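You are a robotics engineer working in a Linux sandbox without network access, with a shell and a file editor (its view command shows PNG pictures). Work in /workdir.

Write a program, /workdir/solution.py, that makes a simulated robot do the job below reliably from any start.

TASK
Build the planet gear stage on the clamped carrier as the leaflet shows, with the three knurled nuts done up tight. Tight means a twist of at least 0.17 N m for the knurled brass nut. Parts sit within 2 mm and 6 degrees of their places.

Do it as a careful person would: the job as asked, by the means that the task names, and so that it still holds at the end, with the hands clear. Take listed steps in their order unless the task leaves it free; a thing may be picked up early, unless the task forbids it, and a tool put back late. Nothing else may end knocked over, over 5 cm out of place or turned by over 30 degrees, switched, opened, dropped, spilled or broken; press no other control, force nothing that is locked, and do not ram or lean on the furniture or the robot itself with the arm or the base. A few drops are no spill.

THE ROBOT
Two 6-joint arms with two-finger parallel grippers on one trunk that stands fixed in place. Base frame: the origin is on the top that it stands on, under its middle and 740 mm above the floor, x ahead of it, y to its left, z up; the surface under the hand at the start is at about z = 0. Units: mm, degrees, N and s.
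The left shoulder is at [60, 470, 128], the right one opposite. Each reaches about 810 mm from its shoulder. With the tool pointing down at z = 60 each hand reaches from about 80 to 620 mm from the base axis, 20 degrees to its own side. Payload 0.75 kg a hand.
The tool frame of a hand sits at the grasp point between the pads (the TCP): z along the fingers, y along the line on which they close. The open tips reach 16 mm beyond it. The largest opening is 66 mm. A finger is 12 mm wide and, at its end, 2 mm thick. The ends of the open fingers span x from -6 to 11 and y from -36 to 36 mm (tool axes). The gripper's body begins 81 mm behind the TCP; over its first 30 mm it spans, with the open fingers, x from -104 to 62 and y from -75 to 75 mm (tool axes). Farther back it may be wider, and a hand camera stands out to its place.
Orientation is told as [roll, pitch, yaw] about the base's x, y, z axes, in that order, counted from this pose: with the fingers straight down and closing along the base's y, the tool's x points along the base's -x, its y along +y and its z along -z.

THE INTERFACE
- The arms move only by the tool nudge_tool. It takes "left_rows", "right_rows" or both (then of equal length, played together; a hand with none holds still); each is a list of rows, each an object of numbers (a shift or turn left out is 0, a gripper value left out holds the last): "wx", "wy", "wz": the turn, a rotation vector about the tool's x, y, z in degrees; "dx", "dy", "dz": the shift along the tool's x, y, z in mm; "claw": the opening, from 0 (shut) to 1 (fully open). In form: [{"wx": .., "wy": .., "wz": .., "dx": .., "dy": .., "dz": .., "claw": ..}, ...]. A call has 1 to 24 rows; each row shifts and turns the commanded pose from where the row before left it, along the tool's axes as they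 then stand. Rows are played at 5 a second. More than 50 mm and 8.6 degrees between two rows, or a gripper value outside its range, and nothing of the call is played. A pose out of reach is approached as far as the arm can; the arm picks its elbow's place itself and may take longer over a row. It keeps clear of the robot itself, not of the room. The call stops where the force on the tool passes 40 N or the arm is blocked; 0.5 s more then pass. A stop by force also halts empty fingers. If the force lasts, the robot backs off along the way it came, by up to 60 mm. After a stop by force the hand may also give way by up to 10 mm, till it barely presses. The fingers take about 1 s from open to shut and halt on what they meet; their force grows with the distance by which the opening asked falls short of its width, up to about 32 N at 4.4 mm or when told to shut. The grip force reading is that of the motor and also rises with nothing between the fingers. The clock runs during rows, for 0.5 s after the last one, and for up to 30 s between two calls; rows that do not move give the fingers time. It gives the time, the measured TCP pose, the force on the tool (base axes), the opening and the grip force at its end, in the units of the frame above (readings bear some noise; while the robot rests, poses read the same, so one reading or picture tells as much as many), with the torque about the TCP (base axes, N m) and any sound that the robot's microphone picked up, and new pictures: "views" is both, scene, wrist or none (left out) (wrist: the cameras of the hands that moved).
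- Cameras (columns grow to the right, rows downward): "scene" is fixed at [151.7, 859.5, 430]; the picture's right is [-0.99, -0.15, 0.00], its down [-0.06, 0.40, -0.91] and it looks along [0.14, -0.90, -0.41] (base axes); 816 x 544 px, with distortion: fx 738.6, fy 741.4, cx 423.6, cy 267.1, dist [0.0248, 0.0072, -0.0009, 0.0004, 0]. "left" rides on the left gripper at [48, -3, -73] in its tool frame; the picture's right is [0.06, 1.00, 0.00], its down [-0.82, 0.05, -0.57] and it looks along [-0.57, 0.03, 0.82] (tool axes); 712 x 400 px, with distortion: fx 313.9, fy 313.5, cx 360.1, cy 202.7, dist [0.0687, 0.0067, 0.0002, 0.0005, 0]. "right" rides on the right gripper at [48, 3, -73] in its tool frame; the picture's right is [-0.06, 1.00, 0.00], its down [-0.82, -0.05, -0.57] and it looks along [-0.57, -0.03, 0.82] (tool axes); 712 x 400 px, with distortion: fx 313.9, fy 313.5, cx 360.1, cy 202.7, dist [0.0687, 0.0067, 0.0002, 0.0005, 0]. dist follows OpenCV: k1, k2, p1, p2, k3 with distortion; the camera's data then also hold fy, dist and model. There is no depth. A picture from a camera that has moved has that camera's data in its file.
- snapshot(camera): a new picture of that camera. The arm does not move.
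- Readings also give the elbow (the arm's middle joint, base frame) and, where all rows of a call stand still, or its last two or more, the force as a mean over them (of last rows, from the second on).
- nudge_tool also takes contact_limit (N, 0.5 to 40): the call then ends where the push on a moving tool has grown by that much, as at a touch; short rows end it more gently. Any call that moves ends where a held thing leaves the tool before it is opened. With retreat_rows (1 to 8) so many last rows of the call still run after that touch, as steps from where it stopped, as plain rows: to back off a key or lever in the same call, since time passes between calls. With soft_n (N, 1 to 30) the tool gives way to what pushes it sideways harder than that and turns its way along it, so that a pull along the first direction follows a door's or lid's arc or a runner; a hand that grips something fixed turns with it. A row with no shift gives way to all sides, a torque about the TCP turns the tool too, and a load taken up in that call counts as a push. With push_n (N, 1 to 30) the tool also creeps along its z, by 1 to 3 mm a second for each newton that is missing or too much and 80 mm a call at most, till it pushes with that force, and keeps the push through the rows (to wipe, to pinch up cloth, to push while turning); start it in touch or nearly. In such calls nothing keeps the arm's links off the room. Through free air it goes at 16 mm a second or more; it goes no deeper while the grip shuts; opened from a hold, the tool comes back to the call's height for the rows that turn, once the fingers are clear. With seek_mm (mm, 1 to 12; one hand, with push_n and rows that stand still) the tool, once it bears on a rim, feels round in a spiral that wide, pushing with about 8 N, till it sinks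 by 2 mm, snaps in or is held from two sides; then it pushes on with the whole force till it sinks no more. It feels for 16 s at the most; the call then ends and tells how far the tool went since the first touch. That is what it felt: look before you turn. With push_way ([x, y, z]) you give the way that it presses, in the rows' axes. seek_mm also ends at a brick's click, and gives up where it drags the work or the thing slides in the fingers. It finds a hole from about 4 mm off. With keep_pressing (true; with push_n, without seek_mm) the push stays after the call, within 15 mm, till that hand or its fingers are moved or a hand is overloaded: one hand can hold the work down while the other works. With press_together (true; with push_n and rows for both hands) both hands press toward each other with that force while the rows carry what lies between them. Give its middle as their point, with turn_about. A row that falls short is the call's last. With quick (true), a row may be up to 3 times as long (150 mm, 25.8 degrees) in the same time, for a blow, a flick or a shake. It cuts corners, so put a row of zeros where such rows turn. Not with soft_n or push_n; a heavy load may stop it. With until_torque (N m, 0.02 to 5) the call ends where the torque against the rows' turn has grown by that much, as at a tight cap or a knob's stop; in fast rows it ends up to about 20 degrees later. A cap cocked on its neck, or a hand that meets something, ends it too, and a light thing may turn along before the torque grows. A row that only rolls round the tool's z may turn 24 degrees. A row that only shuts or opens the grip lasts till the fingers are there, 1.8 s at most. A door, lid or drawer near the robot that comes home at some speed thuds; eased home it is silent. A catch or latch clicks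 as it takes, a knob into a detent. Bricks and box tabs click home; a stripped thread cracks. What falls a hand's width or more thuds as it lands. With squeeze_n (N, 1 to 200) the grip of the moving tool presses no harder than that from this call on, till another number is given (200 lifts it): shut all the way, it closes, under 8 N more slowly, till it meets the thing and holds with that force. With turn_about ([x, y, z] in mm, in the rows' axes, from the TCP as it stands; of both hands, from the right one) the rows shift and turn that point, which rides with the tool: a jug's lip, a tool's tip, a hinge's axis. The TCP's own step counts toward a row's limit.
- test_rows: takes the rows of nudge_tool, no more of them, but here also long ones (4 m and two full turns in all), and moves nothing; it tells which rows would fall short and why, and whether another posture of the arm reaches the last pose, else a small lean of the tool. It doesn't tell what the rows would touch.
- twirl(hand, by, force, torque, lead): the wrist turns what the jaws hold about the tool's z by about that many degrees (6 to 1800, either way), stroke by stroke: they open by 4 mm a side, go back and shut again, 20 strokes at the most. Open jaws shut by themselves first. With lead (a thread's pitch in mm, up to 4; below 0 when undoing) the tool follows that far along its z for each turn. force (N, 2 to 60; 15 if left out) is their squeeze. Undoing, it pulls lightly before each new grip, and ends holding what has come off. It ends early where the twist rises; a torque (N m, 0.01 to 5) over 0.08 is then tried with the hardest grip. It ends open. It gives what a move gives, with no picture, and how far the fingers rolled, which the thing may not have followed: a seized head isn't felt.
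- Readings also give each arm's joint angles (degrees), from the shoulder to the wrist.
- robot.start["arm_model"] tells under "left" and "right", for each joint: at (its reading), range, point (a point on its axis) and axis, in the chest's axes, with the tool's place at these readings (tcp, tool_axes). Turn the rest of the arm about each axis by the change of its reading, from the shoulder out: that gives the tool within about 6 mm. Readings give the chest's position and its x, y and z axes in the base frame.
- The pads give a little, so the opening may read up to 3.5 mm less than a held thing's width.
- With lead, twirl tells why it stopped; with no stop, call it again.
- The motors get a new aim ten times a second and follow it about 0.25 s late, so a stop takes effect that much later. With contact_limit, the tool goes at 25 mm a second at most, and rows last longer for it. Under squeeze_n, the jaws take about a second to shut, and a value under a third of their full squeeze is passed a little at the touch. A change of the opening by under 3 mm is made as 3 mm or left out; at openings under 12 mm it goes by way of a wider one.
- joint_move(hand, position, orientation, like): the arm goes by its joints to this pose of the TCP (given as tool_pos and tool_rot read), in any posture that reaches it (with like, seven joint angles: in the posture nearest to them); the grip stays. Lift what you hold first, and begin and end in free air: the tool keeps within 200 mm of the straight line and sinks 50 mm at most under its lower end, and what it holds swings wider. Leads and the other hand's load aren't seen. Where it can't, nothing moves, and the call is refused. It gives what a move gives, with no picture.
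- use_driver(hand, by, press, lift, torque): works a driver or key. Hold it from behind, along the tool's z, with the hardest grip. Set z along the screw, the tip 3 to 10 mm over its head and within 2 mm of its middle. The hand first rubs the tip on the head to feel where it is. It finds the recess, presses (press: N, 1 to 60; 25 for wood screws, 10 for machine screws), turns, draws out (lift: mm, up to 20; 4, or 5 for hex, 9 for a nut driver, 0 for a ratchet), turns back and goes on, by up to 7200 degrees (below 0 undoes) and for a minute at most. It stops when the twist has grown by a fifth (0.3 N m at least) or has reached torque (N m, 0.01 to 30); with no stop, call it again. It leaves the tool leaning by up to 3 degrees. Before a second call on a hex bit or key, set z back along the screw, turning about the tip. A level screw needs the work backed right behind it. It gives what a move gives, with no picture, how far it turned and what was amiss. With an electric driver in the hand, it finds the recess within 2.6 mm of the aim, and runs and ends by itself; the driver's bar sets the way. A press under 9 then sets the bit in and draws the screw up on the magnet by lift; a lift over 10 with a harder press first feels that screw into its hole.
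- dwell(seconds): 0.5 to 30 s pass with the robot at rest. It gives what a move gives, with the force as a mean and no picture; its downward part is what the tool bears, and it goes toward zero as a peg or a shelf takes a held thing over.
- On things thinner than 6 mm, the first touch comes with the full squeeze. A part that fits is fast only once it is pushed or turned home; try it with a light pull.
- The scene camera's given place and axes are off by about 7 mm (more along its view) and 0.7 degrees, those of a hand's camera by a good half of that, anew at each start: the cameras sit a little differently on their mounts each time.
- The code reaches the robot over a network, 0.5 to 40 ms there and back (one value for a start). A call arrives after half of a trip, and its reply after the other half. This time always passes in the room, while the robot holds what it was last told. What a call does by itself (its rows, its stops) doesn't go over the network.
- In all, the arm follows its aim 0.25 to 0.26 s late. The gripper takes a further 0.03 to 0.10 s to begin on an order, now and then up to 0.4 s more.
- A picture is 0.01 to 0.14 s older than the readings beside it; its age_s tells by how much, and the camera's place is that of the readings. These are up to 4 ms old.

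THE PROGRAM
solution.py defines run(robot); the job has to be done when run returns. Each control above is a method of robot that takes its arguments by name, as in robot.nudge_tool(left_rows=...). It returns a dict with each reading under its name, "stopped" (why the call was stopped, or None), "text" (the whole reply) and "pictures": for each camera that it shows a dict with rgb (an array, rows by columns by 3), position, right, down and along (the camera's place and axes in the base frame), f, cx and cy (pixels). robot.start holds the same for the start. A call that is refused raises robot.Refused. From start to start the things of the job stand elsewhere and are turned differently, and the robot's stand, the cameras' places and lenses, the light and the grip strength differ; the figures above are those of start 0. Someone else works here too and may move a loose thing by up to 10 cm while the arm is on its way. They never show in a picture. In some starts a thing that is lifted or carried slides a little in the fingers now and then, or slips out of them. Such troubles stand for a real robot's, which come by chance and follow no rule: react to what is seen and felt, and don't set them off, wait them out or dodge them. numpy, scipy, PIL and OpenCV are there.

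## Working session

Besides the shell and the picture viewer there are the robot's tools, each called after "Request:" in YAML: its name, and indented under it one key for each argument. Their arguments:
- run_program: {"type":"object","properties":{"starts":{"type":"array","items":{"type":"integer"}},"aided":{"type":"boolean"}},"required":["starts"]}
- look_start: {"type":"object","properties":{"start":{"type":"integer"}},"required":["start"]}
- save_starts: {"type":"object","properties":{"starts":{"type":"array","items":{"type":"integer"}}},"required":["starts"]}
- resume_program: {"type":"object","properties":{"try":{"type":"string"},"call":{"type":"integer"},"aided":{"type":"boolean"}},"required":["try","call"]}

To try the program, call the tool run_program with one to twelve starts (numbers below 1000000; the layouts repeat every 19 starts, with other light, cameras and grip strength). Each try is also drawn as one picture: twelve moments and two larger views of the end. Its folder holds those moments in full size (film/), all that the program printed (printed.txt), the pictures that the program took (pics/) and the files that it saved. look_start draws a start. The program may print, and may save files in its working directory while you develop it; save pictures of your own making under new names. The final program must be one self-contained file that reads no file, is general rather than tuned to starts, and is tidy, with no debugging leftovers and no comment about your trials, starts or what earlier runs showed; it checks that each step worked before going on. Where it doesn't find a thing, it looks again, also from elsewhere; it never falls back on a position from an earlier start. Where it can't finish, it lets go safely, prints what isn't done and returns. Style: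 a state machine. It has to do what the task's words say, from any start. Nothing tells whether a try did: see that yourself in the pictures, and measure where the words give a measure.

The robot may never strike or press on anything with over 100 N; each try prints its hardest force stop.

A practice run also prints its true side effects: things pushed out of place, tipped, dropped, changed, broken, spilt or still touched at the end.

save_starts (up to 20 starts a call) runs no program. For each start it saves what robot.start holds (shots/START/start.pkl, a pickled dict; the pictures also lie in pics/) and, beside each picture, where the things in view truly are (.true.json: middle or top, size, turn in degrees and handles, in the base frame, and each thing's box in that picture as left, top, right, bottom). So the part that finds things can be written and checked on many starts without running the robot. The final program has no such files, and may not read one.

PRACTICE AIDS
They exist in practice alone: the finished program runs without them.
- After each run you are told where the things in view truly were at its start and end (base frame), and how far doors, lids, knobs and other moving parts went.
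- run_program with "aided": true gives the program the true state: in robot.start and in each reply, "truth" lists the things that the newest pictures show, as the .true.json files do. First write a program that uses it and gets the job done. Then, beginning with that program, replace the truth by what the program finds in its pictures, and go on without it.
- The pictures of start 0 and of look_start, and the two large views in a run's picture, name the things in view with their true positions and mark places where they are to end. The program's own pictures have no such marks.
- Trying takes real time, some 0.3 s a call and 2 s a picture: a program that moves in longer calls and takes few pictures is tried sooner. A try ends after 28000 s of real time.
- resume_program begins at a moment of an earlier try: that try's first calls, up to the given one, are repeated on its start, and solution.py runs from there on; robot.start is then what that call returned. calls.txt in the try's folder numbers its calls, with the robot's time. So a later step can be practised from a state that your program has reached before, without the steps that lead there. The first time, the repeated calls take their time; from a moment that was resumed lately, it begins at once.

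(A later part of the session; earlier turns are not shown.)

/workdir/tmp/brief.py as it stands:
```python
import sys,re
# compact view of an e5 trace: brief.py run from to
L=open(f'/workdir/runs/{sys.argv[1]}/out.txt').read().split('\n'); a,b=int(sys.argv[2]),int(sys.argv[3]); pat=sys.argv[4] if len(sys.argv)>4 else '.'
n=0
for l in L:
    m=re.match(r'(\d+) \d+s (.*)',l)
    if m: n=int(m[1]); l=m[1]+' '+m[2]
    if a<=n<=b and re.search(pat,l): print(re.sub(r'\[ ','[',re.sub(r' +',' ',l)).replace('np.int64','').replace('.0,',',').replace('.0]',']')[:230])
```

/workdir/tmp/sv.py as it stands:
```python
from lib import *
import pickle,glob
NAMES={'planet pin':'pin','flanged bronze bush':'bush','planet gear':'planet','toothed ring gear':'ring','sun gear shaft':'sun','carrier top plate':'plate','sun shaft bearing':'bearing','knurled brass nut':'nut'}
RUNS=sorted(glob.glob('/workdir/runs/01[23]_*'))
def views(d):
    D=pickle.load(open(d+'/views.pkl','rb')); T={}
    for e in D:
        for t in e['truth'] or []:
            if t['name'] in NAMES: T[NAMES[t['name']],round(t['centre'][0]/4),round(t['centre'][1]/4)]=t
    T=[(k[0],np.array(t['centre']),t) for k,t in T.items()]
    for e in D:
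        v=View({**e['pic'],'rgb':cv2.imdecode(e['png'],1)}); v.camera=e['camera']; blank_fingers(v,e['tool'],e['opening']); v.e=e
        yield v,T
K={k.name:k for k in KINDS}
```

```bash
cd /workdir; python tmp/brief.py 022_start133 70 88; python tmp/brief.py 022_start139 55 74; python tmp/brief.py 022_start140 240 257; tail -5 runs/022_start139/printed.txt; ls runs/022_start139
```

```text
70 dip [3.4 -1.3 3.8] h -1.2 off 4.3 tilt 1.1 F [5.3 -11.5 11. ]
71 dip r [1. 1. 3.8] h -1.2 off 1.5 tilt 0.3 F [4.6 -8.9 10.9]
72 dip c [1.4 0.3 5.7] h -1.6 off 1.7 tilt 0.6 F [3.9 -5.4 10.8]
73 see car 0.57 n499 [0.2 -0. -0.2 -0. ] 
73 held 0.21/0.36 n79 [1.7 0.8 -0.5 -0.9 0.6 1.5]
74 dip r [-1.2 2. 3. ] h -2.0 off 2.4 tilt 0.2 F [3.1 -5.5 10.8]
75 dip r [-1.9 -0.1 2.2] h -2.8 off 1.8 tilt 0.2 F [3.4 -7.2 9.9]
75 STATE LOWER 2
76 dip [-1.2 -1.4 6. ] h -3.8 off 1.8 tilt 0.4 F [2.8 -7.3 12. ]
77 dip [-0.7 -1.6 6.9] h -4.0 off 1.9 tilt 0.5 F [-0.2 -0.7 10.5]
78 dip c [-0.1 -0.8 7.5] h -4.5 off 1.2 tilt 0.6 F [0.9 -3.5 10.9]
79 dip c [0.9 -1.9 7.1] h -6.4 off 2.2 tilt 0.1 F [6.7 -13.2 11.2]
80 dip [0.2 -0.4 4.4] h -6.6 off 0.5 tilt 0.1 F [7.2 -14.1 11.4]
81 dip c [-1.1 0.3 2.1] h -10.9 off 1.4 tilt 0.3 F [2.9 -6.5 5.9]
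82 dip [-1.2 0.3 -0. ] h -10.9 off 1.4 tilt 0.3 F [-1.2 3.4 1.8]
83 grip 16 -> 15.7
83 STATE CHECK 2
84 see car 0.55 n449 [0. -0. 0.1 0. ] 
84 placed 0.39 n54 [0.2 0.3 -0.1 -0.1 0.1 -0. ] TRUE [319. -47.] [23, 35] t90 y47.0
84 placed 0.32 n66 [0.3 0.3 6.6 0.2 0.3 -0. ] TRUE [319. -47.] [23, 35] t90 y47.0
85 see car 0.58 n448 [-0.2 0.1 0.1 0. ] 
85 placed 0.20 n48 [3.1 0.2 -4.6 -0.5 7.8 0. ] TRUE [319. -47.] [23, 35] t90 y47.0
85 placed 0.17 n56 [3.7 0.3 1.1 -0.9 8.7 0. ] TRUE [319. -47.] [23, 35] t90 y47.0
86 see car 0.54 n624 [0.1 -0. -0. -0. ] 
86 placed 0.35 n46 [-1. 1.4 -6.1 -3.8 -2.7 -0. ] TRUE [319. -47.] [23, 35] t90 y47.0
86 placed 0.36 n58 [-0.7 1.5 0.8 -3.2 -2.6 -0. ] TRUE [319. -47.] [23, 35] t90 y47.0
86 SETBACK 1 it was not seen in its place at [321.9 -42.5 99.5]
86 STATE LOST 2
86 STATE SEARCH 2
88 leads []
88 truly [([319, -47, 29], 90, 47.0)]
55 see car 0.63 n455 [0.1 0.1 0. -0. ] 
55 held 0.75/0.74 n64 [-0.1 0.1 0. -0. 0. 0. ]
56 see car 0.63 n457 [0.1 0.1 -0.1 -0. ] 
56 held 0.64/0.65 n64 [0.1 -0.1 0. 0. 0.1 -0. ]
56 STATE INSERT 1
57 dip r [-0.9 -0.7 -5.2] h -1.1 off 1.5 tilt 0.6 F [0.5 1.7 10.2]
57 see car 0.69 n462 [0.2 0.1 -0.2 -0.1] 
57 held 0.74/0.74 n66 [0.8 -0.2 -0.3 0.2 1.4 -0.1]
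58 dip [4.8 0.4 0.9] h -4.1 off 5.5 tilt 1.1 F [5.8 8.8 12.5]
59 dip r [-0.1 -0.1 1.5] h -3.5 off 0.2 tilt 0.4 F [3.3 3.7 12.9]
59 STATE LOWER 1
60 dip [2.3 0.7 5.8] h -4.8 off 3.2 tilt 1.1 F [4. 6.5 16.1]
61 dip [2.3 0.8 6.2] h -4.8 off 3.0 tilt 0.9 F [-2.2 -5.8 12.1]
62 dip c [1.9 0.8 7.9] h -4.9 off 2.5 tilt 0.7 F [-1. -3. 13.6]
63 dip c [2.2 0.5 8.7] h -5.2 off 2.4 tilt 0.4 F [-0.7 -4.7 14.3]
64 dip c [1.7 0.2 10. ] h -5.2 off 1.7 tilt 0.4 F [0.4 -1.2 14.5]
65 dip c [0.4 -0.7 10.8] h -5.4 off 0.5 tilt 0.4 F [-2.4 -4.6 15. ]
66 dip [-2.4 -2.7 -0.1] h -5.5 off 4.4 tilt 1.1 F [-1.9 -6.7 7.7]
67 grip 16 -> 15.8
67 STATE CHECK 1
68 see car 0.63 n484 [-0. 0.1 0.1 -0. ] 
68 placed 0.13 n44 [-1.1 1.2 -4. -2.4 -2.8 0. ] TRUE [319. 4.] [24, 35] t90 y-65.0
68 placed 0.12 n52 [-0.7 1.2 5. -2.6 -1.6 -0. ] TRUE [319. 4.] [24, 35] t90 y-65.0
69 see car 0.74 n628 [0.7 0.6 0.1 0. ] 
69 placed 0.18 n62 [-0.1 -1.2 5.8 3. -0.3 -0. ] TRUE [319. 4.] [24, 35] t90 y-65.0
69 placed 0.22 n64 [-0.6 -0.7 8.6 1.7 -1.3 -0. ] TRUE [319. 4.] [24, 35] t90 y-65.0
72 see car 0.65 n580 [0.1 0.1 0. -0. ] 
72 placed 0.17 n52 [-0.1 0.1 0. -0.4 -0.2 -0. ] TRUE [319. 4.] [24, 35] t90 y-65.0
72 placed 0.14 n62 [-0.1 -0.1 6.2 0.3 -0.1 0. ] TRUE [319. 4.] [24, 35] t90 y-65.0
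72 SETBACK 1 it was not seen in its place at [306.5 -7.1 94.1]
72 STATE LOST 1
72 STATE SEARCH 1
74 leads []
74 truly [([319, 4, 29], 90, -65.0)]
240 dip [-2.1 -2.6 -0.3] h -5.3 off 3.6 tilt 0.9 F [-4.1 -9.3 11. ]
241 dip r [-0.5 -0.6 -2.7] h -7.6 off 1.0 tilt 0.7 F [5. 11.1 16.2]
241 STATE LOWER 12
242 dip [-0.3 -0.1 2.8] h -7.7 off 0.3 tilt 0.4 F [2.4 5.6 18.4]
243 dip c [-0. 0.9 4.8] h -7.7 off 0.9 tilt 0.1 F [0.4 1.4 18.2]
244 dip c [0.3 0.9 5.5] h -9.0 off 1.0 tilt 0.3 F [-6.9 -11.3 14.3]
245 dip [-0.2 0.3 -0.2] h -9.2 off 0.4 tilt 0.0 F [-6.2 -10.3 9.4]
246 grip 32 -> 31.8
246 STATE CHECK 12
248 see car 0.38 n932 [0.1 0.2 0.2 -0. ] 
248 placed 0.35 n138 [-0.2 -0.3 -0.8 0.2 -0.1 0. ] TRUE [334. 74.] [58, 79] t22 y101.0
248 placed 0.40 n202 [-0.2 -0.4 8.4 0.8 -1. -0. ] TRUE [334. 74.] [58, 79] t22 y101.0
252 see car 0.36 n1123 [-0.1 0. 0.1 -0. ] 
252 placed 0.28 n165 [-0.4 -0.5 0.8 0.9 -0.8 -0. ] TRUE [334. 74.] [58, 79] t22 y101.0
252 placed 0.35 n207 [0.9 -0.2 8.6 0.3 -0.1 0. ] TRUE [334. 74.] [58, 79] t22 y101.0
255 see car 0.42 n1139 [0.1 0.1 0. 0. ] 
255 placed 0.31 n179 [-1.4 0.9 2.6 -0.3 -1.1 -0. ] TRUE [334. 74.] [58, 79] t22 y101.0
255 placed 0.33 n212 [-1.1 0.1 8.3 0.4 -0.1 0. ] TRUE [334. 74.] [58, 79] t22 y101.0
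255 SETBACK 1 it was not seen in its place at [340.6 56.7 80.9]
255 STATE LOST 12
255 STATE SEARCH 12
257 leads [(0.21, [551, 100], 0.0), (0.74, [556, 30], 0.0)]
257 truly [([334, 74, 68], 22, 101.0)]
257 STATE INSPECT 12
calls.txt
ck_104.pkl
ck_106.pkl
ck_108.pkl
ck_110.pkl
ck_115.pkl
ck_119.pkl
ck_122.pkl
ck_124.pkl
ck_30.pkl
ck_35.pkl
ck_42.pkl
ck_43.pkl
ck_54.pkl
ck_67.pkl
ck_72.pkl
ck_77.pkl
ck_83.pkl
ck_87.pkl
ck_90.pkl
ck_93.pkl
ck_95.pkl
ck_99.pkl
film
film.png
log.pkl
out.txt
ov
pics
printed.txt
solution.py
vw
```

```bash
cd /workdir; python tmp/brief.py 022_start133 44 72; python tmp/brief.py 022_start139 42 57; python tmp/brief.py 022_start140 228 241; cat dev/hooks.py; cat tmp/vw.py
```

```text
44 SETBACK 1 it was not where it had been seen at [327.8 73. 151.6]
44 STATE SEARCH 1
45 leads [(0.62, [328, 74], 0.0)]
45 truly []
45 STATE INSPECT 1
46 leads [(0.75, [331, 74], 0.0), (0.29, [311, -73], 23.0)]
46 truly []
47 EXAMINED pin 0 heading 0 [331.6 72.8 19.5] level 0.0 score 0.59 truly []
47 STATE CHOOSE 1
47 PLAN pin left cost 0.1 at [331.6 72.8] tilt 0 score 2.00 lean 0 span 10 
47 STATE APPROACH 1
48 see part 0.41 n65 [0.8 -0.3 -0. 0. ] TRUE [326. 76.] [0, 39] t0 y144.0
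49 see part 0.50 n113 [-2.6 0.8 0.2 -0. ] TRUE [326. 76.] [0, 39] t0 y144.0
49 STATE GRASP 1
50 dip [-1.6 0.4 -0.7] F [2.4 -1.7 3.2]
50 see part 0.55 n130 [-0.5 0.1 -0.2 0. ] TRUE [326. 76.] [0, 39] t0 y144.0
51 grip 0 -> 8.7
52 held 0.59/0.73 n49 [-0.5 0.2 2.2 -0.3 0.5 -0. ]
52 STATE CARRY 1
53 see car 0.66 n404 [-0.8 0.6 -0.1 0.1] 
53 held 0.82/0.84 n51 [-0.2 -0. -0.1 -0. -0.4 0. ]
54 see car 0.65 n427 [-0.2 0.2 -0.1 0. ] 
54 held 0.74/0.75 n54 [-0.2 -0. 0.1 0.1 -0.3 -0. ]
54 STATE INSERT 1
55 dip r [0.5 1.8 0.6] h 4.6 off 2.0 tilt 0.4 F [1.5 -1.8 4.1]
55 see car 0.56 n468 [0. 0.2 -0.4 0. ] 
55 held 0.70/0.75 n47 [0.1 0.2 -0.3 -0.3 -0.1 -0. ]
56 dip [-0.6 -0. 2.2] h -2.8 off 0.6 tilt 0.3 F [-1.4 4.7 3.9]
56 STATE LOWER 1
57 dip [-0.2 -0.5 1.3] h -8.5 off 0.6 tilt 0.1 F [0.3 -0.5 4.3]
58 dip [-0.5 -0.5 1.5] h -9.5 off 0.7 tilt 0.0 F [-0.3 0.1 3.1]
59 dip [-0.4 -0.5 -0.1] h -9.6 off 0.6 tilt 0.0 F [3. -3.5 3.1]
60 grip 16 -> 15.7
60 STATE CHECK 1
61 see car 0.62 n503 [-0.1 0.1 0.1 0. ] 
61 placed 0.74 n51 [0.1 -0. -0.5 0. 0.2 -0. ] TRUE [322. -2.] [12, 51] t0 y36.0
61 placed 0.59 n59 [0.4 0.4 3.8 -0.8 0.8 0. ] TRUE [322. -2.] [12, 51] t0 y36.0
61 STATE CHOOSE 2
61 PLAN pin left cost 1.7 at [406.5 384.1] tilt 0 score 1.14 lean 8 span 10 
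61 STATE APPROACH 2
62 see part 0.40 n62 [0.2 -0. -0.1 0. ] TRUE [408. 383.] [0, 39] t0 y68.0
63 see part 0.30 n106 [0.4 0.4 -0. 0. ] TRUE [408. 383.] [0, 39] t0 y68.0
63 STATE GRASP 2
64 dip [-0.1 -0.8 0. ] F [0.6 -0.6 3.8]
64 see part 0.27 n130 [0.4 -0. -0.3 0. ] TRUE [408. 383.] [0, 39] t0 y68.0
65 grip 0 -> 8.6
66 held 0.72/0.75 n70 [-0.3 -0.3 -0.1 0.3 -0.5 -0.2]
66 STATE CARRY 2
67 see car 0.55 n362 [0.1 -0.1 0.1 -0. ] 
67 held 0.73/0.75 n69 [-0.1 0. 0.1 -0. -0.2 0. ]
68 see car 0.54 n458 [0.1 -0.1 -0.1 0. ] 
68 held 0.60/0.61 n72 [0.1 -0.1 -0. 0.2 0.1 -0.1]
68 STATE INSERT 2
69 dip r [1.1 0.7 -4.4] h -0.4 off 1.5 tilt 0.6 F [6.2 -12. 12.6]
69 see car 0.54 n490 [0.2 -0.2 -0.2 0. ] 
69 held 0.45/0.57 n77 [3.2 0.3 -2.2 -0.5 5. 0.9]
70 dip [3.4 -1.3 3.8] h -1.2 off 4.3 tilt 1.1 F [5.3 -11.5 11. ]
71 dip r [1. 1. 3.8] h -1.2 off 1.5 tilt 0.3 F [4.6 -8.9 10.9]
72 dip c [1.4 0.3 5.7] h -1.6 off 1.7 tilt 0.6 F [3.9 -5.4 10.8]
42 grip 16 -> 15.8
42 STATE CHECK 0
43 see car 0.66 n432 [0.1 -0. 0.1 -0. ] 
43 placed 0.87 n54 [-0. -0.1 -0.4 0.3 -0.1 0. ] TRUE [362. -25.] [12, 51] t0 y-145.0
43 placed 0.66 n61 [-0.2 0.3 4.2 -1.4 -0.6 0. ] TRUE [362. -25.] [12, 51] t0 y-145.0
43 STATE CHOOSE 1
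43 PLAN pin right cost 2.0 at [440. -14.4] tilt 0 score 2.50 lean 8 span 10 
43 STATE APPROACH 1
45 see part 0.52 n62 [-0. -0.1 -0. 0. ] TRUE [438. -17.] [0, 39] t0 y-45.0
46 see part 0.53 n105 [-0. -0.3 0. -0. ] TRUE [438. -17.] [0, 39] t0 y-45.0
46 STATE GRASP 1
47 dip [-7.4 -1.6 -13.7] F [8.1 9.6 1.7]
47 see part 0.67 n128 [-0.1 -0.2 -0.1 0. ] TRUE [438. -17.] [0, 39] t0 y-45.0
48 dip r [-0.5 -0.3 5.3] F [1.2 0.5 3.1]
49 dip r [-0.9 -2.4 -0.3] F [-5.1 -6.9 1.8]
50 dip r [0.2 0.6 2.1] F [0.3 0.5 2.7]
51 dip r [-0.1 0.1 0.6] F [-3.1 -3.8 1.9]
52 grip 0 -> 8.5
54 held 0.64/0.70 n64 [-0.6 -0.1 0.2 0.1 -0.4 -0.1]
54 STATE CARRY 1
55 see car 0.63 n455 [0.1 0.1 0. -0. ] 
55 held 0.75/0.74 n64 [-0.1 0.1 0. -0. 0. 0. ]
56 see car 0.63 n457 [0.1 0.1 -0.1 -0. ] 
56 held 0.64/0.65 n64 [0.1 -0.1 0. 0. 0.1 -0. ]
56 STATE INSERT 1
57 dip r [-0.9 -0.7 -5.2] h -1.1 off 1.5 tilt 0.6 F [0.5 1.7 10.2]
57 see car 0.69 n462 [0.2 0.1 -0.2 -0.1] 
57 held 0.74/0.74 n66 [0.8 -0.2 -0.3 0.2 1.4 -0.1]
228 dip [-0.2 -0.2 -3.5] h -16.2 off 0.3 tilt 0.2 F [3.4 5. 1.9]
229 dip [-0.4 -0. -3.2] h -19.4 off 0.4 tilt 0.1 F [5.1 9.9 6.7]
230 grip 38 -> 38.2
230 STATE CHECK 11
231 see car 0.27 n957 [0.9 -0.5 0.3 -0.1] 
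231 placed 0.62 n418 [0.9 -0.7 0.2 -0.3 -0. -0.3] TRUE [335. 75.] [44, 61] t0 y150.0
231 placed 0.61 n419 [0.9 -0.7 0.2 -0.4 0.2 -0.3] TRUE [335. 75.] [44, 61] t0 y150.0
231 STATE CHOOSE 12
231 PLAN bearing right cost 3.9 at [439.1 -311.6] tilt 0 score 2.58 lean 12 span 26 
231 STATE APPROACH 12
232 see part 0.72 n118 [2.4 0.9 -0.5 -0. ] TRUE [440. -308.] [0, 8] t0 y55.0
233 see part 0.79 n211 [1. 2.1 -1. 0. ] TRUE [440. -308.] [0, 8] t0 y55.0
233 STATE GRASP 12
234 dip [-0.3 0.4 0.2] F [-1.7 -0.5 1.9]
234 see part 0.69 n241 [0.1 0.6 -0.7 -0. ] TRUE [440. -308.] [0, 8] t0 y55.0
235 grip 0 -> 24.8
236 held 0.57/0.61 n201 [0. -0.1 0.8 0.1 -0.2 -0.1]
236 STATE CARRY 12
237 see car 0.48 n640 [0. -0. 0.1 -0. ] 
237 held 0.71/0.72 n201 [-0.3 -0. 0.5 -0.1 -0.4 0.1]
238 see car 0.51 n690 [-0.3 0. 0.2 -0.1] 
238 held 0.67/0.68 n202 [-0.2 0. 0.3 -0. -0.2 0. ]
238 STATE INSERT 12
239 dip r [-1.6 -1.7 -5.7] h -1.7 off 2.7 tilt 1.1 F [7.2 13.4 10.9]
239 see car 0.51 n686 [-0.1 0. 0.1 -0. ] 
239 held 0.68/0.68 n202 [-0.2 -0. 0. -0.1 -1.6 0.1]
240 dip [-2.1 -2.6 -0.3] h -5.3 off 3.6 tilt 0.9 F [-4.1 -9.3 11. ]
241 dip r [-0.5 -0.6 -2.7] h -7.6 off 1.0 tilt 0.7 F [5. 11.1 16.2]
241 STATE LOWER 12
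import functools,traceback
def wrap_method(cls,name,after):
    f=getattr(cls,name)
    @functools.wraps(f)
    def g(s,*a,**k):
        o=f(s,*a,**k); after(s,o,*a,**k); return o
    setattr(cls,name,g)
def tru(job,near):
    t=truth(job.slot.kind.name,near,25) if job.todo else None
    return '' if t is None else 'TRUE %s %s t%s y%s'%(np.array(t[0][:2]),t[1],t[2],t[3])
JOB=[None]
def _sight(a,fit,view,shape,frame,on_carrier,scatter,least,cover=()):
    trace('  see','car' if on_carrier else 'part','%.2f n%d'%(fit.score,fit.count),step_between(frame,fit.pose)[[0,1,2,5]],'' if on_carrier else tru(JOB[0],fit.pose[:3,3]))
    if not on_carrier or fit.score<.4: shot('car' if on_carrier else 'part',view,[(shape,fit.pose,cover)])
wrap_method(Arm,'sight',_sight)
def _dip(a,o,target,rise=0,circle=0,twist=0,**k):
    j=JOB[0]; x=''
    if j.held is not None and not j.move.rest: x='h %.1f off %.1f tilt %.1f'%(j.height-j.slot.entry,j.offset,tilt_of(a.tool@j.held))
    trace('  dip','r'*bool(rise)+'c'*bool(circle)+'t'*bool(twist),step_between(target,a.tool)[:3],x,'F',a.force)
wrap_method(Arm,'dip',_dip)
wrap_method(Arm,'grip',lambda a,o,opening,**k: trace('  grip %.0f -> %.1f'%(opening,a.opening)))
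wrap_method(Arm,'roll',lambda a,o,angle,*r,**k: trace('  roll %.0f'%angle,'twist %.2f'%a.twist,'open %.1f'%a.opening,'z %.1f'%a.tool[2,3],'F',a.force) if abs(angle)>12 else None)
wrap_method(Job,'judge',lambda j,o,tw: trace('  judge',(tw*100).round().astype(int),len(j.stalls),'moved',(j.arm.tool[:3,3]-j.stroke_start()[:3,3])) if len(tw)>1 else None)
def _nudge(a,whole,rows,*r,**k):
    if not whole: o=Rec.now.log[-1][2]; trace('  STOP',str(o['stopped'])[:110],[x[:150] for x in o if 'reach' in x])
    if rows==[{}]*3: trace('    twist %.2f'%a.twist,'open %.1f'%a.opening)
wrap_method(Arm,'nudge',_nudge)
_find=View.find; FITS=[]
def _f2(s,*a,**k): o=_find(s,*a,**k); FITS.append((a[0],o)); del FITS[:-4]; return o
View.find=_f2
_held=Job.see_held
def _h2(j,view):
    before=j.held; _held(j,view); trace('  held %.2f/%.2f n%d'%(FITS[-2][1].score,FITS[-1][1].score,FITS[-1][1].count),step_between(before,j.held)); shot('held',view,[(j.move.part.shape,j.arm.tool@j.held@pose(None,UP*j.slot.kind.height/2))])
Job.see_held=_h2
def _placed(j,fit,view,height,leeway):
    trace('  placed %.2f n%d'%(fit.score,fit.count),step_between(j.slot_pose(j.slot.seat),fit.pose),tru(j,fit.pose[:3,3])); shot('placed',view,[(j.slot.kind.shape,fit.pose,[(j.table.built,j.carrier)])])
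wrap_method(Job,'see_placed',_placed)
def _take(t,found,view):
    if t.stray:
        trace('  leads',[(round(float(p.score),2),p.place.round().tolist(),float(p.level)) for p in t.leads])
    a=JOB[0].arm; os.makedirs('vw',exist_ok=True); pickle.dump(dict(camera=view.camera,tool=a.tool,opening=a.opening,truth=Rec.now.last.get('truth'),png=cv2.imencode('.png',view.rgb.astype(np.uint8))[1],pic={k:x for k,x in a.picture.items() if k!='rgb'},carrier=t.calibration.carrier),open('vw/%04d.pkl'%Rec.now.n,'wb')) if t.stray else None
wrap_method(Table,'take_in',_take)
wrap_method(Job,'setback',lambda j,o,state,trouble: trace('SETBACK',j.setbacks,trouble,'at',j.arm.tool[:3,3]))
def _fetch(p,m,slot,parts,active):
    if m.arm: trace('PLAN',slot.kind.name,m.arm.hand,'cost %.1f'%m.cost,'at',m.part.place,'tilt',m.part.tilt,'score %.2f'%m.part.score,'lean %.0f'%lean_of(m.part.frame@m.hold),'span %.0f'%m.part.span(m.hold),'-> %s tilt %.0f lean %.0f'%(m.rest.place,m.rest.tilt,lean_of(m.rest.frame@m.hold)) if m.rest else '')
    else: trace('NOPLAN',slot.kind.name,[(q.place,q.tilt,q.score) for q in parts])
wrap_method(Planner,'fetch',_fetch)
wrap_method(Planner,'strokes',lambda p,m,*a: trace('STROKES',m.arm and m.arm.hand,m.cost,m.span,m.arm and lean_of(m.hold)))
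_step=Job.step
def _s2(j):
    if j.state in (State.CHOOSE,State.INSPECT,State.CARRY,State.REACH_NUT,State.LOST,State.SET_DOWN,State.CHECK): dump(j,'ck_%d.pkl'%Rec.now.n); Rec.now.save()
    trace('STATE',j.state.name,16-len(j.todo)); _step(j)
Job.step=_s2
def run(robot):
    r=Rec(robot)
    try:
        if 'arm_model' not in robot.start or robot.start['t']>0:
            name,n=open('/workdir/dev/resume.txt').read().split(); job=undump(f'/workdir/runs/{name}/ck_{n}.pkl'); r.n=int(n)
            for a in job.arms: a.read(robot.start)
        else: job=Job(r)
        JOB[0]=job; globals().get('prepare',lambda job:None)(job); job.run(); trace('END',len(job.todo),job.trouble)
    except Exception:
        trace(traceback.format_exc()); print('CRASH')
    finally:
        r.save(); print(round(time.time()-r.t0),round(r.t))
def _toppled():
    k=JOB[0].slot.kind.name; return [(x['centre'],x['tilt'],x['yaw']) for x in Rec.now.last.get('truth',[]) if NAMES.get(x['name'])==k and (x['tilt']>3 or k not in 'pin bush planet nut')]
wrap_method(Table,'take_in',lambda t,found,view: trace('  truly',_toppled()) if t.stray else None)
def _keep(view):
    a=JOB[0].arm; os.makedirs('vw',exist_ok=True); pickle.dump(dict(camera=view.camera,tool=a.tool,opening=a.opening,truth=Rec.now.last.get('truth'),png=cv2.imencode('.png',view.rgb.astype(np.uint8))[1],pic={k:x for k,x in a.picture.items() if k!='rgb'},carrier=JOB[0].carrier,held=JOB[0].held,part=(lambda p:p and (p.kind.name,p.tilt,p.place,p.heading,p.level))(getattr(JOB[0].move,'part',None))),open('vw/%04d.pkl'%Rec.now.n,'wb'))
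wrap_method(Job,'look_at',lambda j,view,*a:_keep(view))
_ex=examine
def examine(views,part):
    p=_ex(views,part); shot('exa',views[0],[(p.shape,p.middle)]); os.rename('ov/%04d_exa.jpg'%Rec.now.n,'ov/%04d_top.jpg'%Rec.now.n); shot('side',views[1],[(p.shape,p.middle)]); trace('  EXAMINED',p.kind.name,p.tilt,'heading %.0f'%wrap(p.heading),p.middle[:3,3],'level %.1f score %.2f'%(p.level,p.score),'truly',_toppled()); return p
def _sp(j,o,view):
    p=j.move.part
    if p.tilt: _keep(view); trace('  lying',o,'%.2f'%p.score,p.middle[:3,3],'%.0f'%wrap(p.heading),_toppled()); shot('lying',view,[(p.shape,p.middle)])
wrap_method(Job,'see_part',_sp)
wrap_method(Job,'see_held',lambda j,o,view:(_keep(view),trace('    held tilt %.0f'%tilt_of(j.arm.tool@j.held),apply(j.arm.tool@j.held,UP*j.slot.kind.height/2),'truly',[x for x in _toppled() if x[0][2]>30])) if j.move.part.tilt else None)
wrap_method(Job,'set_down',lambda j,o:trace('  SET',j.move.rest.tilt,j.move.rest.place))
from sv import *
def vw(run,n):
    e=pickle.load(open(f'/workdir/runs/{run}/vw/{n:04d}.pkl','rb'))
    v=View({**e['pic'],'rgb':cv2.imdecode(e['png'],1)}); v.camera=e['camera']; blank_fingers(v,e['tool'],e['opening']); v.e=e
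    return v
def maskpic(v):
    im=v.rgb[...,::-1].copy(); m=im*0.5; m[v.marked]=(255,255,255); m[v.warm]=(0,0,255); m[~v.free]=0
    return np.hstack([im,m]).astype(np.uint8)
```

```bash
cd /workdir; cat src/60_arm.py src/40_shapes.py
```

```text
# ---------------------------------------------------------------- one arm

class Blocked(Exception):
    """A move could not be made, or was stopped on its way."""


class Slipped(Exception):
    """The part has left the fingers."""


class Arm:
    """Moves one hand to true poses and looks through its camera."""

    ROW_SHIFT, ROW_TURN, ROW_ROLL, ROWS = 40.0, 7.8, 23.0, 23
    EMPTY = 4.0         # shut fingers that stand wider than this hold something
    LAG = np.array([0.1, 0.0, 0.15, 0.0, -0.2, 0.0])        # by which the joints trail their command in a descent
    PLAY = np.array([0.2, 1.1, 0.8, 0.1, 0.1, 0.1])         # what friction adds to it when they turn back

    def __init__(self, robot, hand, calibration):
        self.robot, self.hand, self.calibration = robot, hand, calibration
        self.chain = Chain(robot.start, hand)
        self.angles = np.array(robot.start[f'{hand}_joint angles'])[JOINTS]
        self.laden = False
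        self.read(robot.start)
        self.resync()
        self.mount, self.mount_score = None, -1.0
        self.find_mount()

    def read(self, reply):
        angles = np.array(reply[f'{self.hand}_joint angles'])[JOINTS]
        self.calibration.travelled(self.hand, angles - self.angles)
        turn = Rotation.from_euler('xyz', reply[f'{self.hand}_tool_rot'], degrees=True).as_matrix()
        self.read_tool = pose(turn @ TOOL_DOWN, reply[f'{self.hand}_tool_pos'])
        self.angles = angles
        self.opening = reply[f'{self.hand}_opening']
        self.force = np.array(reply[f'{self.hand}_wrist_force'])
        self.torque = np.array(reply[f'{self.hand}_wrist_torque'])
        self.picture = reply.get('pictures', {}).get(self.hand)

    def resync(self):
        """After a call that chose its own end, the commanded pose is only about the measured one."""
        self.command, self.lag, self.anchored = self.angles.copy(), self.LAG.copy(), False

    def anchor(self):
        """Makes the commanded pose known again, by a move on the spot."""
        frame = self.chain.forward(self.command)
        orientation = Rotation.from_matrix(frame[:3, :3] @ TOOL_DOWN.T).as_euler('xyz', degrees=True)
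        try:
            self.read(self.robot.joint_move(hand=self.hand, position=frame[:3, 3].tolist(), orientation=orientation.tolist(),
                                            like=np.insert(self.command, 2, 0).tolist()))
        except self.robot.Refused:
            return
        self.lag, self.anchored = self.LAG.copy(), True

    @property
    def error(self):
        return self.calibration.error(self.hand, self.chain, self.angles)

    @property
    def tool(self):
        """The tool's true pose."""
        return self.chain.forward(self.angles + self.error) @ inverse(self.chain.forward(self.angles)) @ self.read_tool

    def joints_for(self, target):
        """The readings at which the tool truly has this pose."""
        angles = self.chain.solve(target)
        angles = angles - self.calibration.error(self.hand, self.chain, angles - self.error)
        if self.chain.margins(angles).min() < -1:
            raise Blocked(f'the {self.hand} hand cannot reach {np.round(target[:3, 3])}')
        return angles

    def margins(self, targets):
        """About how far each joint stays from its limits at each of many poses."""
        return self.chain.margins(self.chain.solve(targets) - self.error)

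    def within_reach(self, target):
        """The pose, drawn towards the shoulder as far as the arm's length calls for."""
        inward = unit((self.chain.shoulder - wrist_of(target)) * (1, 1, 0))
        targets = np.array([shifted(target, inward * by) for by in range(0, 200, 4)])
        return targets[np.argmax(self.margins(targets)[:, 2] > 3)]

    def nudge(self, rows, look=False, **options):
        """Plays rows; tells whether the call ran to its end."""
        if look:
            rows, options = rows + [{}], dict(options, views='wrist')
        reply = self.robot.nudge_tool(**{f'{self.hand}_rows': rows}, **options)
        self.read(reply)
        whole = not reply['stopped'] and not any('out of reach' in key for key in reply)
        if not whole:
            self.resync()
        if self.laden and (self.opening < self.EMPTY or 'left the tool' in str(reply['stopped'])):
            raise Slipped()
        return whole

    def play(self, legs, end, opening=None, look=False, **options):
        """Sends the command through lists of poses, a call for each, to these joint angles."""
        frame, self.command = self.chain.forward(self.command), end
        for leg in legs:
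            rows = [row for a, b in zip([frame] + leg, leg) for row in self.rows(a, b)]
            frame = leg[-1]
            if opening is not None and leg is legs[0]:
                rows[0]['claw'] = float(min(opening / FULL_OPENING, 1))
            for first in range(0, len(rows), self.ROWS):
                last = leg is legs[-1] and first + self.ROWS >= len(rows)
                if not self.nudge(rows[first:first + self.ROWS], look and last, **options):
                    return False
        return True

    @staticmethod
    def rows(a, b):
        """The fewest rows that lead from one pose to another."""
        step = step_between(a, b)
        count = int(max(norm(step[:3]) / 48, norm(step[3:]) / 8.4)) + 1
        frames = [stepped(a, step * share) for share in np.linspace(0, 1, count + 1)]
        steps = [inverse(here) @ there for here, there in zip(frames, frames[1:])]
        return [dict(zip(('dx', 'dy', 'dz', 'wx', 'wy', 'wz'), map(float, np.r_[s[:3, 3], rotvec(s)]))) for s in steps]

    def path(self, start, end, inward, shares):
        """Poses between two sets of joint angles; the wrist goes straight, or by inward nearer to the shoulder."""
        first, last = self.chain.forward(start), self.chain.forward(end)
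        ends = np.array([wrist_of(first), wrist_of(last)]) - self.chain.shoulder
        inner = min(200.0, *np.linalg.norm(ends[:, :2], axis=1))
        frames = []
        for share in shares:
            turn = self.chain.forward(start + share * (end - start))[:3, :3]
            out = (ends[0] + share * (ends[1] - ends[0])) * (1, 1, 0)
            place = self.chain.shoulder + unit(out) * max(norm(out) - inward * np.sin(np.pi * share), inner)
            place += HAND_LENGTH * turn[:, 2]
            frames.append(pose(turn, [*place[:2], first[2, 3] + share * (last[2, 3] - first[2, 3])]))
        return frames

    def legs(self, start, end, pace, inward):
        """The poses of the rows along a path: one eased list for each call."""
        samples = self.path(start, end, inward, np.linspace(0, 1, 13))
        steps = np.array([step_between(a, b) for a, b in zip(samples, samples[1:])])
        length = 12 * max(np.linalg.norm(steps[:, :3], axis=1).max() / pace,
                          np.linalg.norm(steps[:, 3:], axis=1).max() / self.ROW_TURN)
        calls = int(length // 20) + 1
        for count in range(1, self.ROWS):
            speeds = np.minimum(np.minimum(np.arange(1, count + 1), np.arange(count, 0, -1)), 3) / 3
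            if speeds.sum() >= length / calls:
                break
        return [self.path(start, end, inward, (call + np.cumsum(speeds) / speeds.sum()) / calls) for call in range(calls)]

    def go(self, target, pace=ROW_SHIFT, inward=0.0, **options):
        """Moves to a true pose, allowing for the joints' friction; pace is the longest step of a row."""
        goal = self.joints_for(target)
        change = goal - self.angles
        trail = self.lag - self.PLAY * (change < -0.15)
        if not self.play(self.legs(self.angles + trail, goal + trail, pace, inward), goal + trail, **options):
            raise Blocked(f'the {self.hand} arm was stopped on its way')
        telling = np.where(self.PLAY > 0.5, change, abs(change)) > 1
        self.lag = self.lag + 0.6 * np.clip(goal - self.angles, -1.5, 1.5) * telling

    def rise(self, by, pace=25.0, **options):
        """Goes straight up as far as the arm's length allows, and from there on towards the shoulder."""
        targets = np.array([shifted(self.tool, UP * height) for height in np.linspace(0, by, 11)])
        straight = np.cumprod(self.margins(targets)[:, 2] > 3).sum()
        if 2 < straight < len(targets):
            self.go(targets[straight - 1], pace)
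        self.go(self.within_reach(targets[-1]), pace, **options)

    def dip(self, target, rise=0.0, circle=0.0, twist=0.0, about=None, **options):
        """Comes straight down towards a pose, aiming off by the lag that the joints have shown.

        With rise, it first goes up to so far over the pose, so that every joint comes the same way again.
        With circle, it ends in a small round, which shakes what it holds into a hole.
        With twist, it ends in a turn to and fro about the vertical through the point about.
        """
        goal = self.joints_for(target)
        rates = self.chain.rates(goal)
        end, path = goal + self.lag, []
        if rise:
            back = np.array([0.55, 1.9, 0, 0, 0, 0])
            top = self.chain.solve(shifted(self.chain.forward(end), rise * UP))
            path = [self.command - (0, back[1] + 0.5, 0, 0, 0, 0), top - back, top - back, top]
        start = path[-1] if path else self.command
        count = int(np.clip(abs(rates[2] @ (end - start)) / 2.5 + 1, 2, 10))
        path += [start + (end - start) * np.sin(share) for share in np.linspace(0, 1.3, count + 1)[1:-1]] + [end]
        frames = [self.chain.forward(angles) for angles in path]
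        last = frames[-1]
        if circle:
            frames += [shifted(last, np.r_[polar(circle, angle), 0]) for angle in range(0, 420, 60)] + [last]
        if twist:
            frames += [spun(last, twist * share, last[:3, 3] + about - target[:3, 3])
                       for share in (0.5, 1, 0.5, 0, -0.5, -1, -0.5, 0)]
        if not self.play([frames], end, **options):
            raise Blocked(f'the {self.hand} arm was stopped on its way down')

    def learn_lag(self, target, share=0.6):
        """Takes note that the last dip should have ended at this pose."""
        miss = np.linalg.solve(self.chain.rates(self.angles), step_between(self.tool, target))
        self.lag = self.lag + share * np.clip(miss, -2.5, 2.5)

    def roll(self, angle, step=ROW_ROLL, still=0, look=False):
        """Turns the wrist alone, clockwise as the hand sees it, step degrees a row, and then stands still for some rows."""
        count = int(abs(angle) / step) + 2
        speeds = np.minimum(np.minimum(np.arange(1, count + 1), np.arange(count, 0, -1)), 2)
        rows = [{'wz': float(turn)} for turn in angle * speeds / speeds.sum()] + [{}] * still
        self.command = self.command + (0, 0, 0, 0, 0, angle * self.chain.signs[5])
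        if not self.nudge(rows, look):
            raise Blocked(f'the {self.hand} wrist was stopped in its turn')

    @property
    def twist(self):
        """The torque (N m) with which what it holds resists a clockwise turn."""
        return -float(self.torque @ self.read_tool[:3, 2])

    def grip(self, opening, **options):
        self.laden = False
        self.nudge([{'claw': float(min(opening / FULL_OPENING, 1))}], **options)

    def raw_view(self):
        """The picture that came with the last move, or a new one."""
        if self.picture is None:
            self.picture = self.robot.snapshot(camera=self.hand)['pictures'][self.hand]
        return View(self.picture)

    def find_mount(self):
        """Finds how the camera truly sits, from the open fingers in its picture."""
        mount, score = camera_mount(self.raw_view(), self.read_tool, self.opening)
        if score > self.mount_score:
            self.mount, self.mount_score = mount, score

    def view(self):
        view = self.raw_view()
        view.camera = self.tool @ self.mount
        blank_fingers(view, self.tool, self.opening)
        return view

    def sight(self, view, shape, frame, on_carrier, scatter, least, cover=()):
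        """Finds the carrier or the watched part in the view; a fit that scores least tunes the calibration."""
        rates = self.calibration.sensitivity(self.hand, self.chain, self.angles, frame, on_carrier)
        spread = self.calibration.spread(rates, scatter)
        fit = view.find(shape, frame, spread, cover)
        if fit.score >= least:
            seen = inverse(view.camera) @ fit.pose
            self.calibration.update(rates, spread, step_between(frame, fit.pose), fit.info)
            view.camera = self.tool @ self.mount
            fit.pose = view.camera @ seen
        return fit


# ---------------------------------------------------------------- the carrier and the parts

DISC = 24.0                                   # height of the carrier's disc over the table
PIN_ANGLES, PIN_CIRCLE = (0, 120, 240), 27.0
STUD_ANGLES, STUD_CIRCLE = (60, 180, 300), 28.95
PITCH = 1.0                                   # of the studs' thread
RUN_DOWN = 6 * 360                            # degrees that a nut turns from the thread's start to its seat
ALL, NEAR, FAR = Shape.ALL, Shape.NEAR, Shape.FAR


def carrier_shape():
    """The carrier, about the point of the table under its middle; x points at a pin's hole."""
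    rims = [(0, 0, 57.25, DISC, ALL, 1), (0, 0, 5.28, DISC - 0.6, ALL, 1.5)]
    sides, lines, tubes = [], [], [(0, 0, 0, 56.5, 10, DISC - 1)]
    for pin, stud in zip(PIN_ANGLES, STUD_ANGLES):
        rims.append((*polar(PIN_CIRCLE, pin), 5.25, DISC - 0.6, ALL, 1.5))
        x, y = polar(STUD_CIRCLE, stud)
        rims += [(x, y, 5.85, DISC, NEAR, 0.7), (x, y, 6.0, DISC + 19.5, ALL, 0.5), (x, y, 2.85, DISC + 38.8, FAR, 0.5)]
        sides += [(x, y, 5.85, DISC + 1, DISC + 18, 0.7), (x, y, 3.0, DISC + 21, DISC + 38, 0.7)]
        tubes += [(x, y, 0, 5.8, DISC, DISC + 19.5), (x, y, 0, 2.85, DISC, DISC + 38.8)]
    for a in (-1, 1):
        lines.append(((62.9 * a, -82, 10.2), (62.9 * a, 82, 10.2), (-a, 0, 0), 0.7))
        tubes += [(0, a * y, 0, 12, 10, 22) for y in (60, 72, 80)]
        for b in (-1, 1):
            lines.append(((14 * b, 90.6 * a, 10.2), (55 * b, 90.6 * a, 10.2), (0, -a, 0), 0.7))
            rims += [(51.7 * a, 79.6 * b, 4.3, 13.6, FAR, 0.7), (51.7 * a, 79.6 * b, 4.3, 10.4, NEAR, 0.7)]
    return Shape(rims, sides, lines, tubes)


CARRIER = carrier_shape()
BASE = np.array([63.0, 91.0])                 # half the size of the carrier's base plate
BASE_TOP = 10.0
STAGE_TOP = DISC + 58                         # nothing on the carrier rises above this


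def turned(rims, sides, tubes):
    """A shape made of circles, cylinders and tubes about one axis."""
    return Shape([(0, 0, *rim) for rim in rims], [(0, 0, *side) for side in sides], (),
                 [(0, 0, *tube) for tube in tubes])


def hoop(radius, z):
    return [(*polar(radius, angle), z) for angle in range(0, 360, 15)]


# redness, blueness and brightness of each metal's warmest spots, counted from the table's
STEEL, DARK_STEEL, BRONZE, BRASS = (0.25, 0.09, 0.1), (0.1, 0.13, -0.65), (0.65, -0.68, -0.55), (0.45, -0.5, -0.1)


@dataclass(frozen=True, eq=False)
class Kind:
    name: str
    colour: tuple
    profile: tuple      # radius, lower and upper end of each cylinder of its body
    bore: float
    shape: Shape        # its edges as seen from above
    width: float        # between the fingers that hold it
    hold: float         # how far below its top the fingertips go
    straddle: float     # the opening at which the fingertips can press on its top
    tilts: tuple = (0,)     # how it can rest on the table
    period: float = 0       # the turn after which it fits again; 0 if any turn will do

    @property
    def height(self):
        return self.profile[-1][2]

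    @property
    def radius(self):
        return max(radius for radius, _, _ in self.profile)

    @property
    def area(self):
        """About how much of the table it covers when it has fallen."""
        side = sum(2 * radius * (z1 - z0) for radius, z0, z1 in self.profile)
        return side if self.height > self.radius else np.pi * (self.radius ** 2 - self.bore ** 2)

    @property
    def grey(self):
        return self.colour in (STEEL, DARK_STEEL)

    @property
    def reversible(self):
        return len(self.profile) == 1

    @cached_property
    def outline(self):
        """Its plain edges, good from any side."""
        rims = [(radius, z, ALL, 0.7) for radius, *ends in self.profile for z in ends]
        rims += [(self.bore, z, ALL, 1) for z in (0, self.height) if self.bore]
        return turned(rims, [(radius, z0 + 0.5, z1 - 0.5, 1) for radius, z0, z1 in self.profile if z1 - z0 > 4],
                      [(self.bore and self.bore + 0.3, radius - 0.2, z0 + 0.2, z1 - 0.2) for radius, z0, z1 in self.profile])

    @cached_property
    def hoops(self):
        """Points round both ends of each cylinder."""
        return np.array([hoop(radius, z0) + hoop(radius, z1) for radius, z0, z1 in self.profile])

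    def rest(self, tilt):
        """Its pose when it rests with its middle over the origin and its top end tilted towards x."""
        frame = pose(rot([0, tilt, 0])) @ pose(None, [0, 0, -self.height / 2])
        return shifted(frame, -UP * apply(frame, self.hoops)[..., 2].min())


PIN = Kind('pin', STEEL, ((5, 0, 39),), 0,
           turned([(3.8, 39, ALL, 1), (4.96, 37.7, NEAR, 1), (4.92, 0.5, NEAR, 0.7)], [(4.92, 2, 37, 0.7)],
                  [(0, 3.5, 0, 38.5), (0, 4.7, 2, 37)]), 10, 14, 0, (0, 90))
BUSH = Kind('bush', BRONZE, ((10.9, 0, 2), (7.45, 2, 19)), 5.2,
            turned([(10.8, 1.6, ALL, 1), (7.42, 1.8, NEAR, 0.5), (6.85, 19, ALL, 0.7), (5.17, 18.9, ALL, 1)],
                   [(7.42, 3, 18, 1)], [(5.5, 7.1, 1, 18.3), (5.5, 10.3, 0, 1.2)]), 15, 10, 12, (0, 101, 180))
PLANET = Kind('planet', STEEL, ((16.2, 0, 16),), 8,
              turned([(12.58, 16, ALL, 1), (8.37, 16, NEAR, 1), (7.6, 15, FAR, 1), (7.85, 0, FAR, 0.4)], [],
                     [(8.6, 12, 0, 15.7), (8.6, 15, 1, 13)]), 33, 10, 19, (0, 90))
RING = Kind('ring', DARK_STEEL, ((53, 0, 18),), 40.5,
            turned([(53, 18, ALL, 1), (52.9, 0, NEAR, 1), (44.8, 18, FAR, 0.3)], [(53, 1, 17, 1)],
                   [(45.5, 52.5, 0, 17.5), (41, 46, 1, 15)]), 12.5, 9, 0)
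SUN = Kind('sun', STEEL, ((5, 0, 10), (13, 10, 26.5), (7, 26.5, 38.5), (5, 38.5, 54)), 0,
           turned([(3.75, 54, ALL, 1), (4.96, 52.5, NEAR, 1), (7.0, 38.6, ALL, 1), (9.47, 26.8, ALL, 1),
                   (6.92, 26.8, NEAR, 1)], [(4.96, 40, 52, 0.7), (6.92, 28, 37, 0.7)],
                  [(0, 3.5, 0, 53.5), (0, 4.7, 0, 52), (0, 6.7, 10, 38), (0, 9.2, 10, 26.3), (0, 12, 11, 24)]),
           10, 12, 0, (0, 90, 107))
PLATE = Kind('plate', STEEL, ((37.8, 0, 8), (16.3, 8, 17)), 7.1,
             turned([(37.65, 8, ALL, 1), (37.8, 0, NEAR, 0.4), (16.4, 17, ALL, 0.7), (13.4, 16, ALL, 0.7),
                     (16.15, 8, NEAR, 0.7), (7.13, 9, ALL, 1)], [(16.15, 9, 16, 0.7)],
                    [(14, 15.7, 7, 16.5), (7.6, 37.2, 0, 7.6)])
             + Shape([(*polar(PIN_CIRCLE, angle), 5.4, 8, ALL, 1.5) for angle in PIN_ANGLES]
                     + [(*polar(STUD_CIRCLE, angle), 3.6, 8, ALL, 1.5) for angle in STUD_ANGLES]), 32.5, 7, 27, period=120)
BEARING = Kind('bearing', STEEL, ((13, 0, 8),), 5.2,
               turned([(12.93, 8, ALL, 1), (10.63, 8, ALL, 1), (7.58, 8, ALL, 1), (5.22, 8, ALL, 1)],
                      [(12.95, 0.5, 7, 0.4)], [(5.5, 12.6, 0, 7.7)]), 26, 5, 17, (0, 90))
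NUT = Kind('nut', BRASS, ((6.4, 0, 10.8), (11.8, 10.8, 22)), 3.8,
           turned([(11.65, 22, ALL, 1), (3.39, 22, ALL, 1.5), (12.0, 10.8, NEAR, 0.7), (6.9, 0, NEAR, 0.7)],
                  [(12.0, 11.5, 21, 0.7), (6.9, 0.5, 10, 0.7)], [(3.6, 11.4, 11, 21.7), (3.6, 6.6, 0, 11)]),
           24, 9, 12, (0, 90, 65, 180))
KINDS = (PIN, BUSH, PLANET, RING, SUN, PLATE, BEARING, NUT)


@dataclass(frozen=True, eq=False)
class Slot:
    """A part's place on the carrier; heights are those of the part's foot over the table."""

    kind: Kind
    place: tuple
    seat: float
    entry: float        # where it first meets a close fit
    loose: float        # where the fingers let go of it

    @property
    def clear(self):
        """Where it hangs over all that is on the carrier."""
        return max(self.entry + 16, DISC + 48)

    def frame(self, carrier, height, turn=0.0):
        return carrier @ upright(*self.place, height, turn)


def leaflet():
    """The slots in the order of the leaflet's steps."""
    pins = [tuple(polar(PIN_CIRCLE, angle)) for angle in PIN_ANGLES]
    studs = [tuple(polar(STUD_CIRCLE, angle)) for angle in STUD_ANGLES]
    steps = [(PIN, pins, -12, 0, -10), (BUSH, pins, 0, 27.5, 3), (PLANET, pins, 2, 19, 5), (RING, [(0, 0)], 0, 18, 9),
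             (SUN, [(0, 0)], -10, 7, -8), (PLATE, [(0, 0)], 20, 39, 22), (BEARING, [(0, 0)], 29.5, 44, 34.5),
             (NUT, studs, 28, 39, 35)]
    return [Slot(kind, place, *(DISC + height for height in heights))
            for kind, places, *heights in steps for place in places]
```

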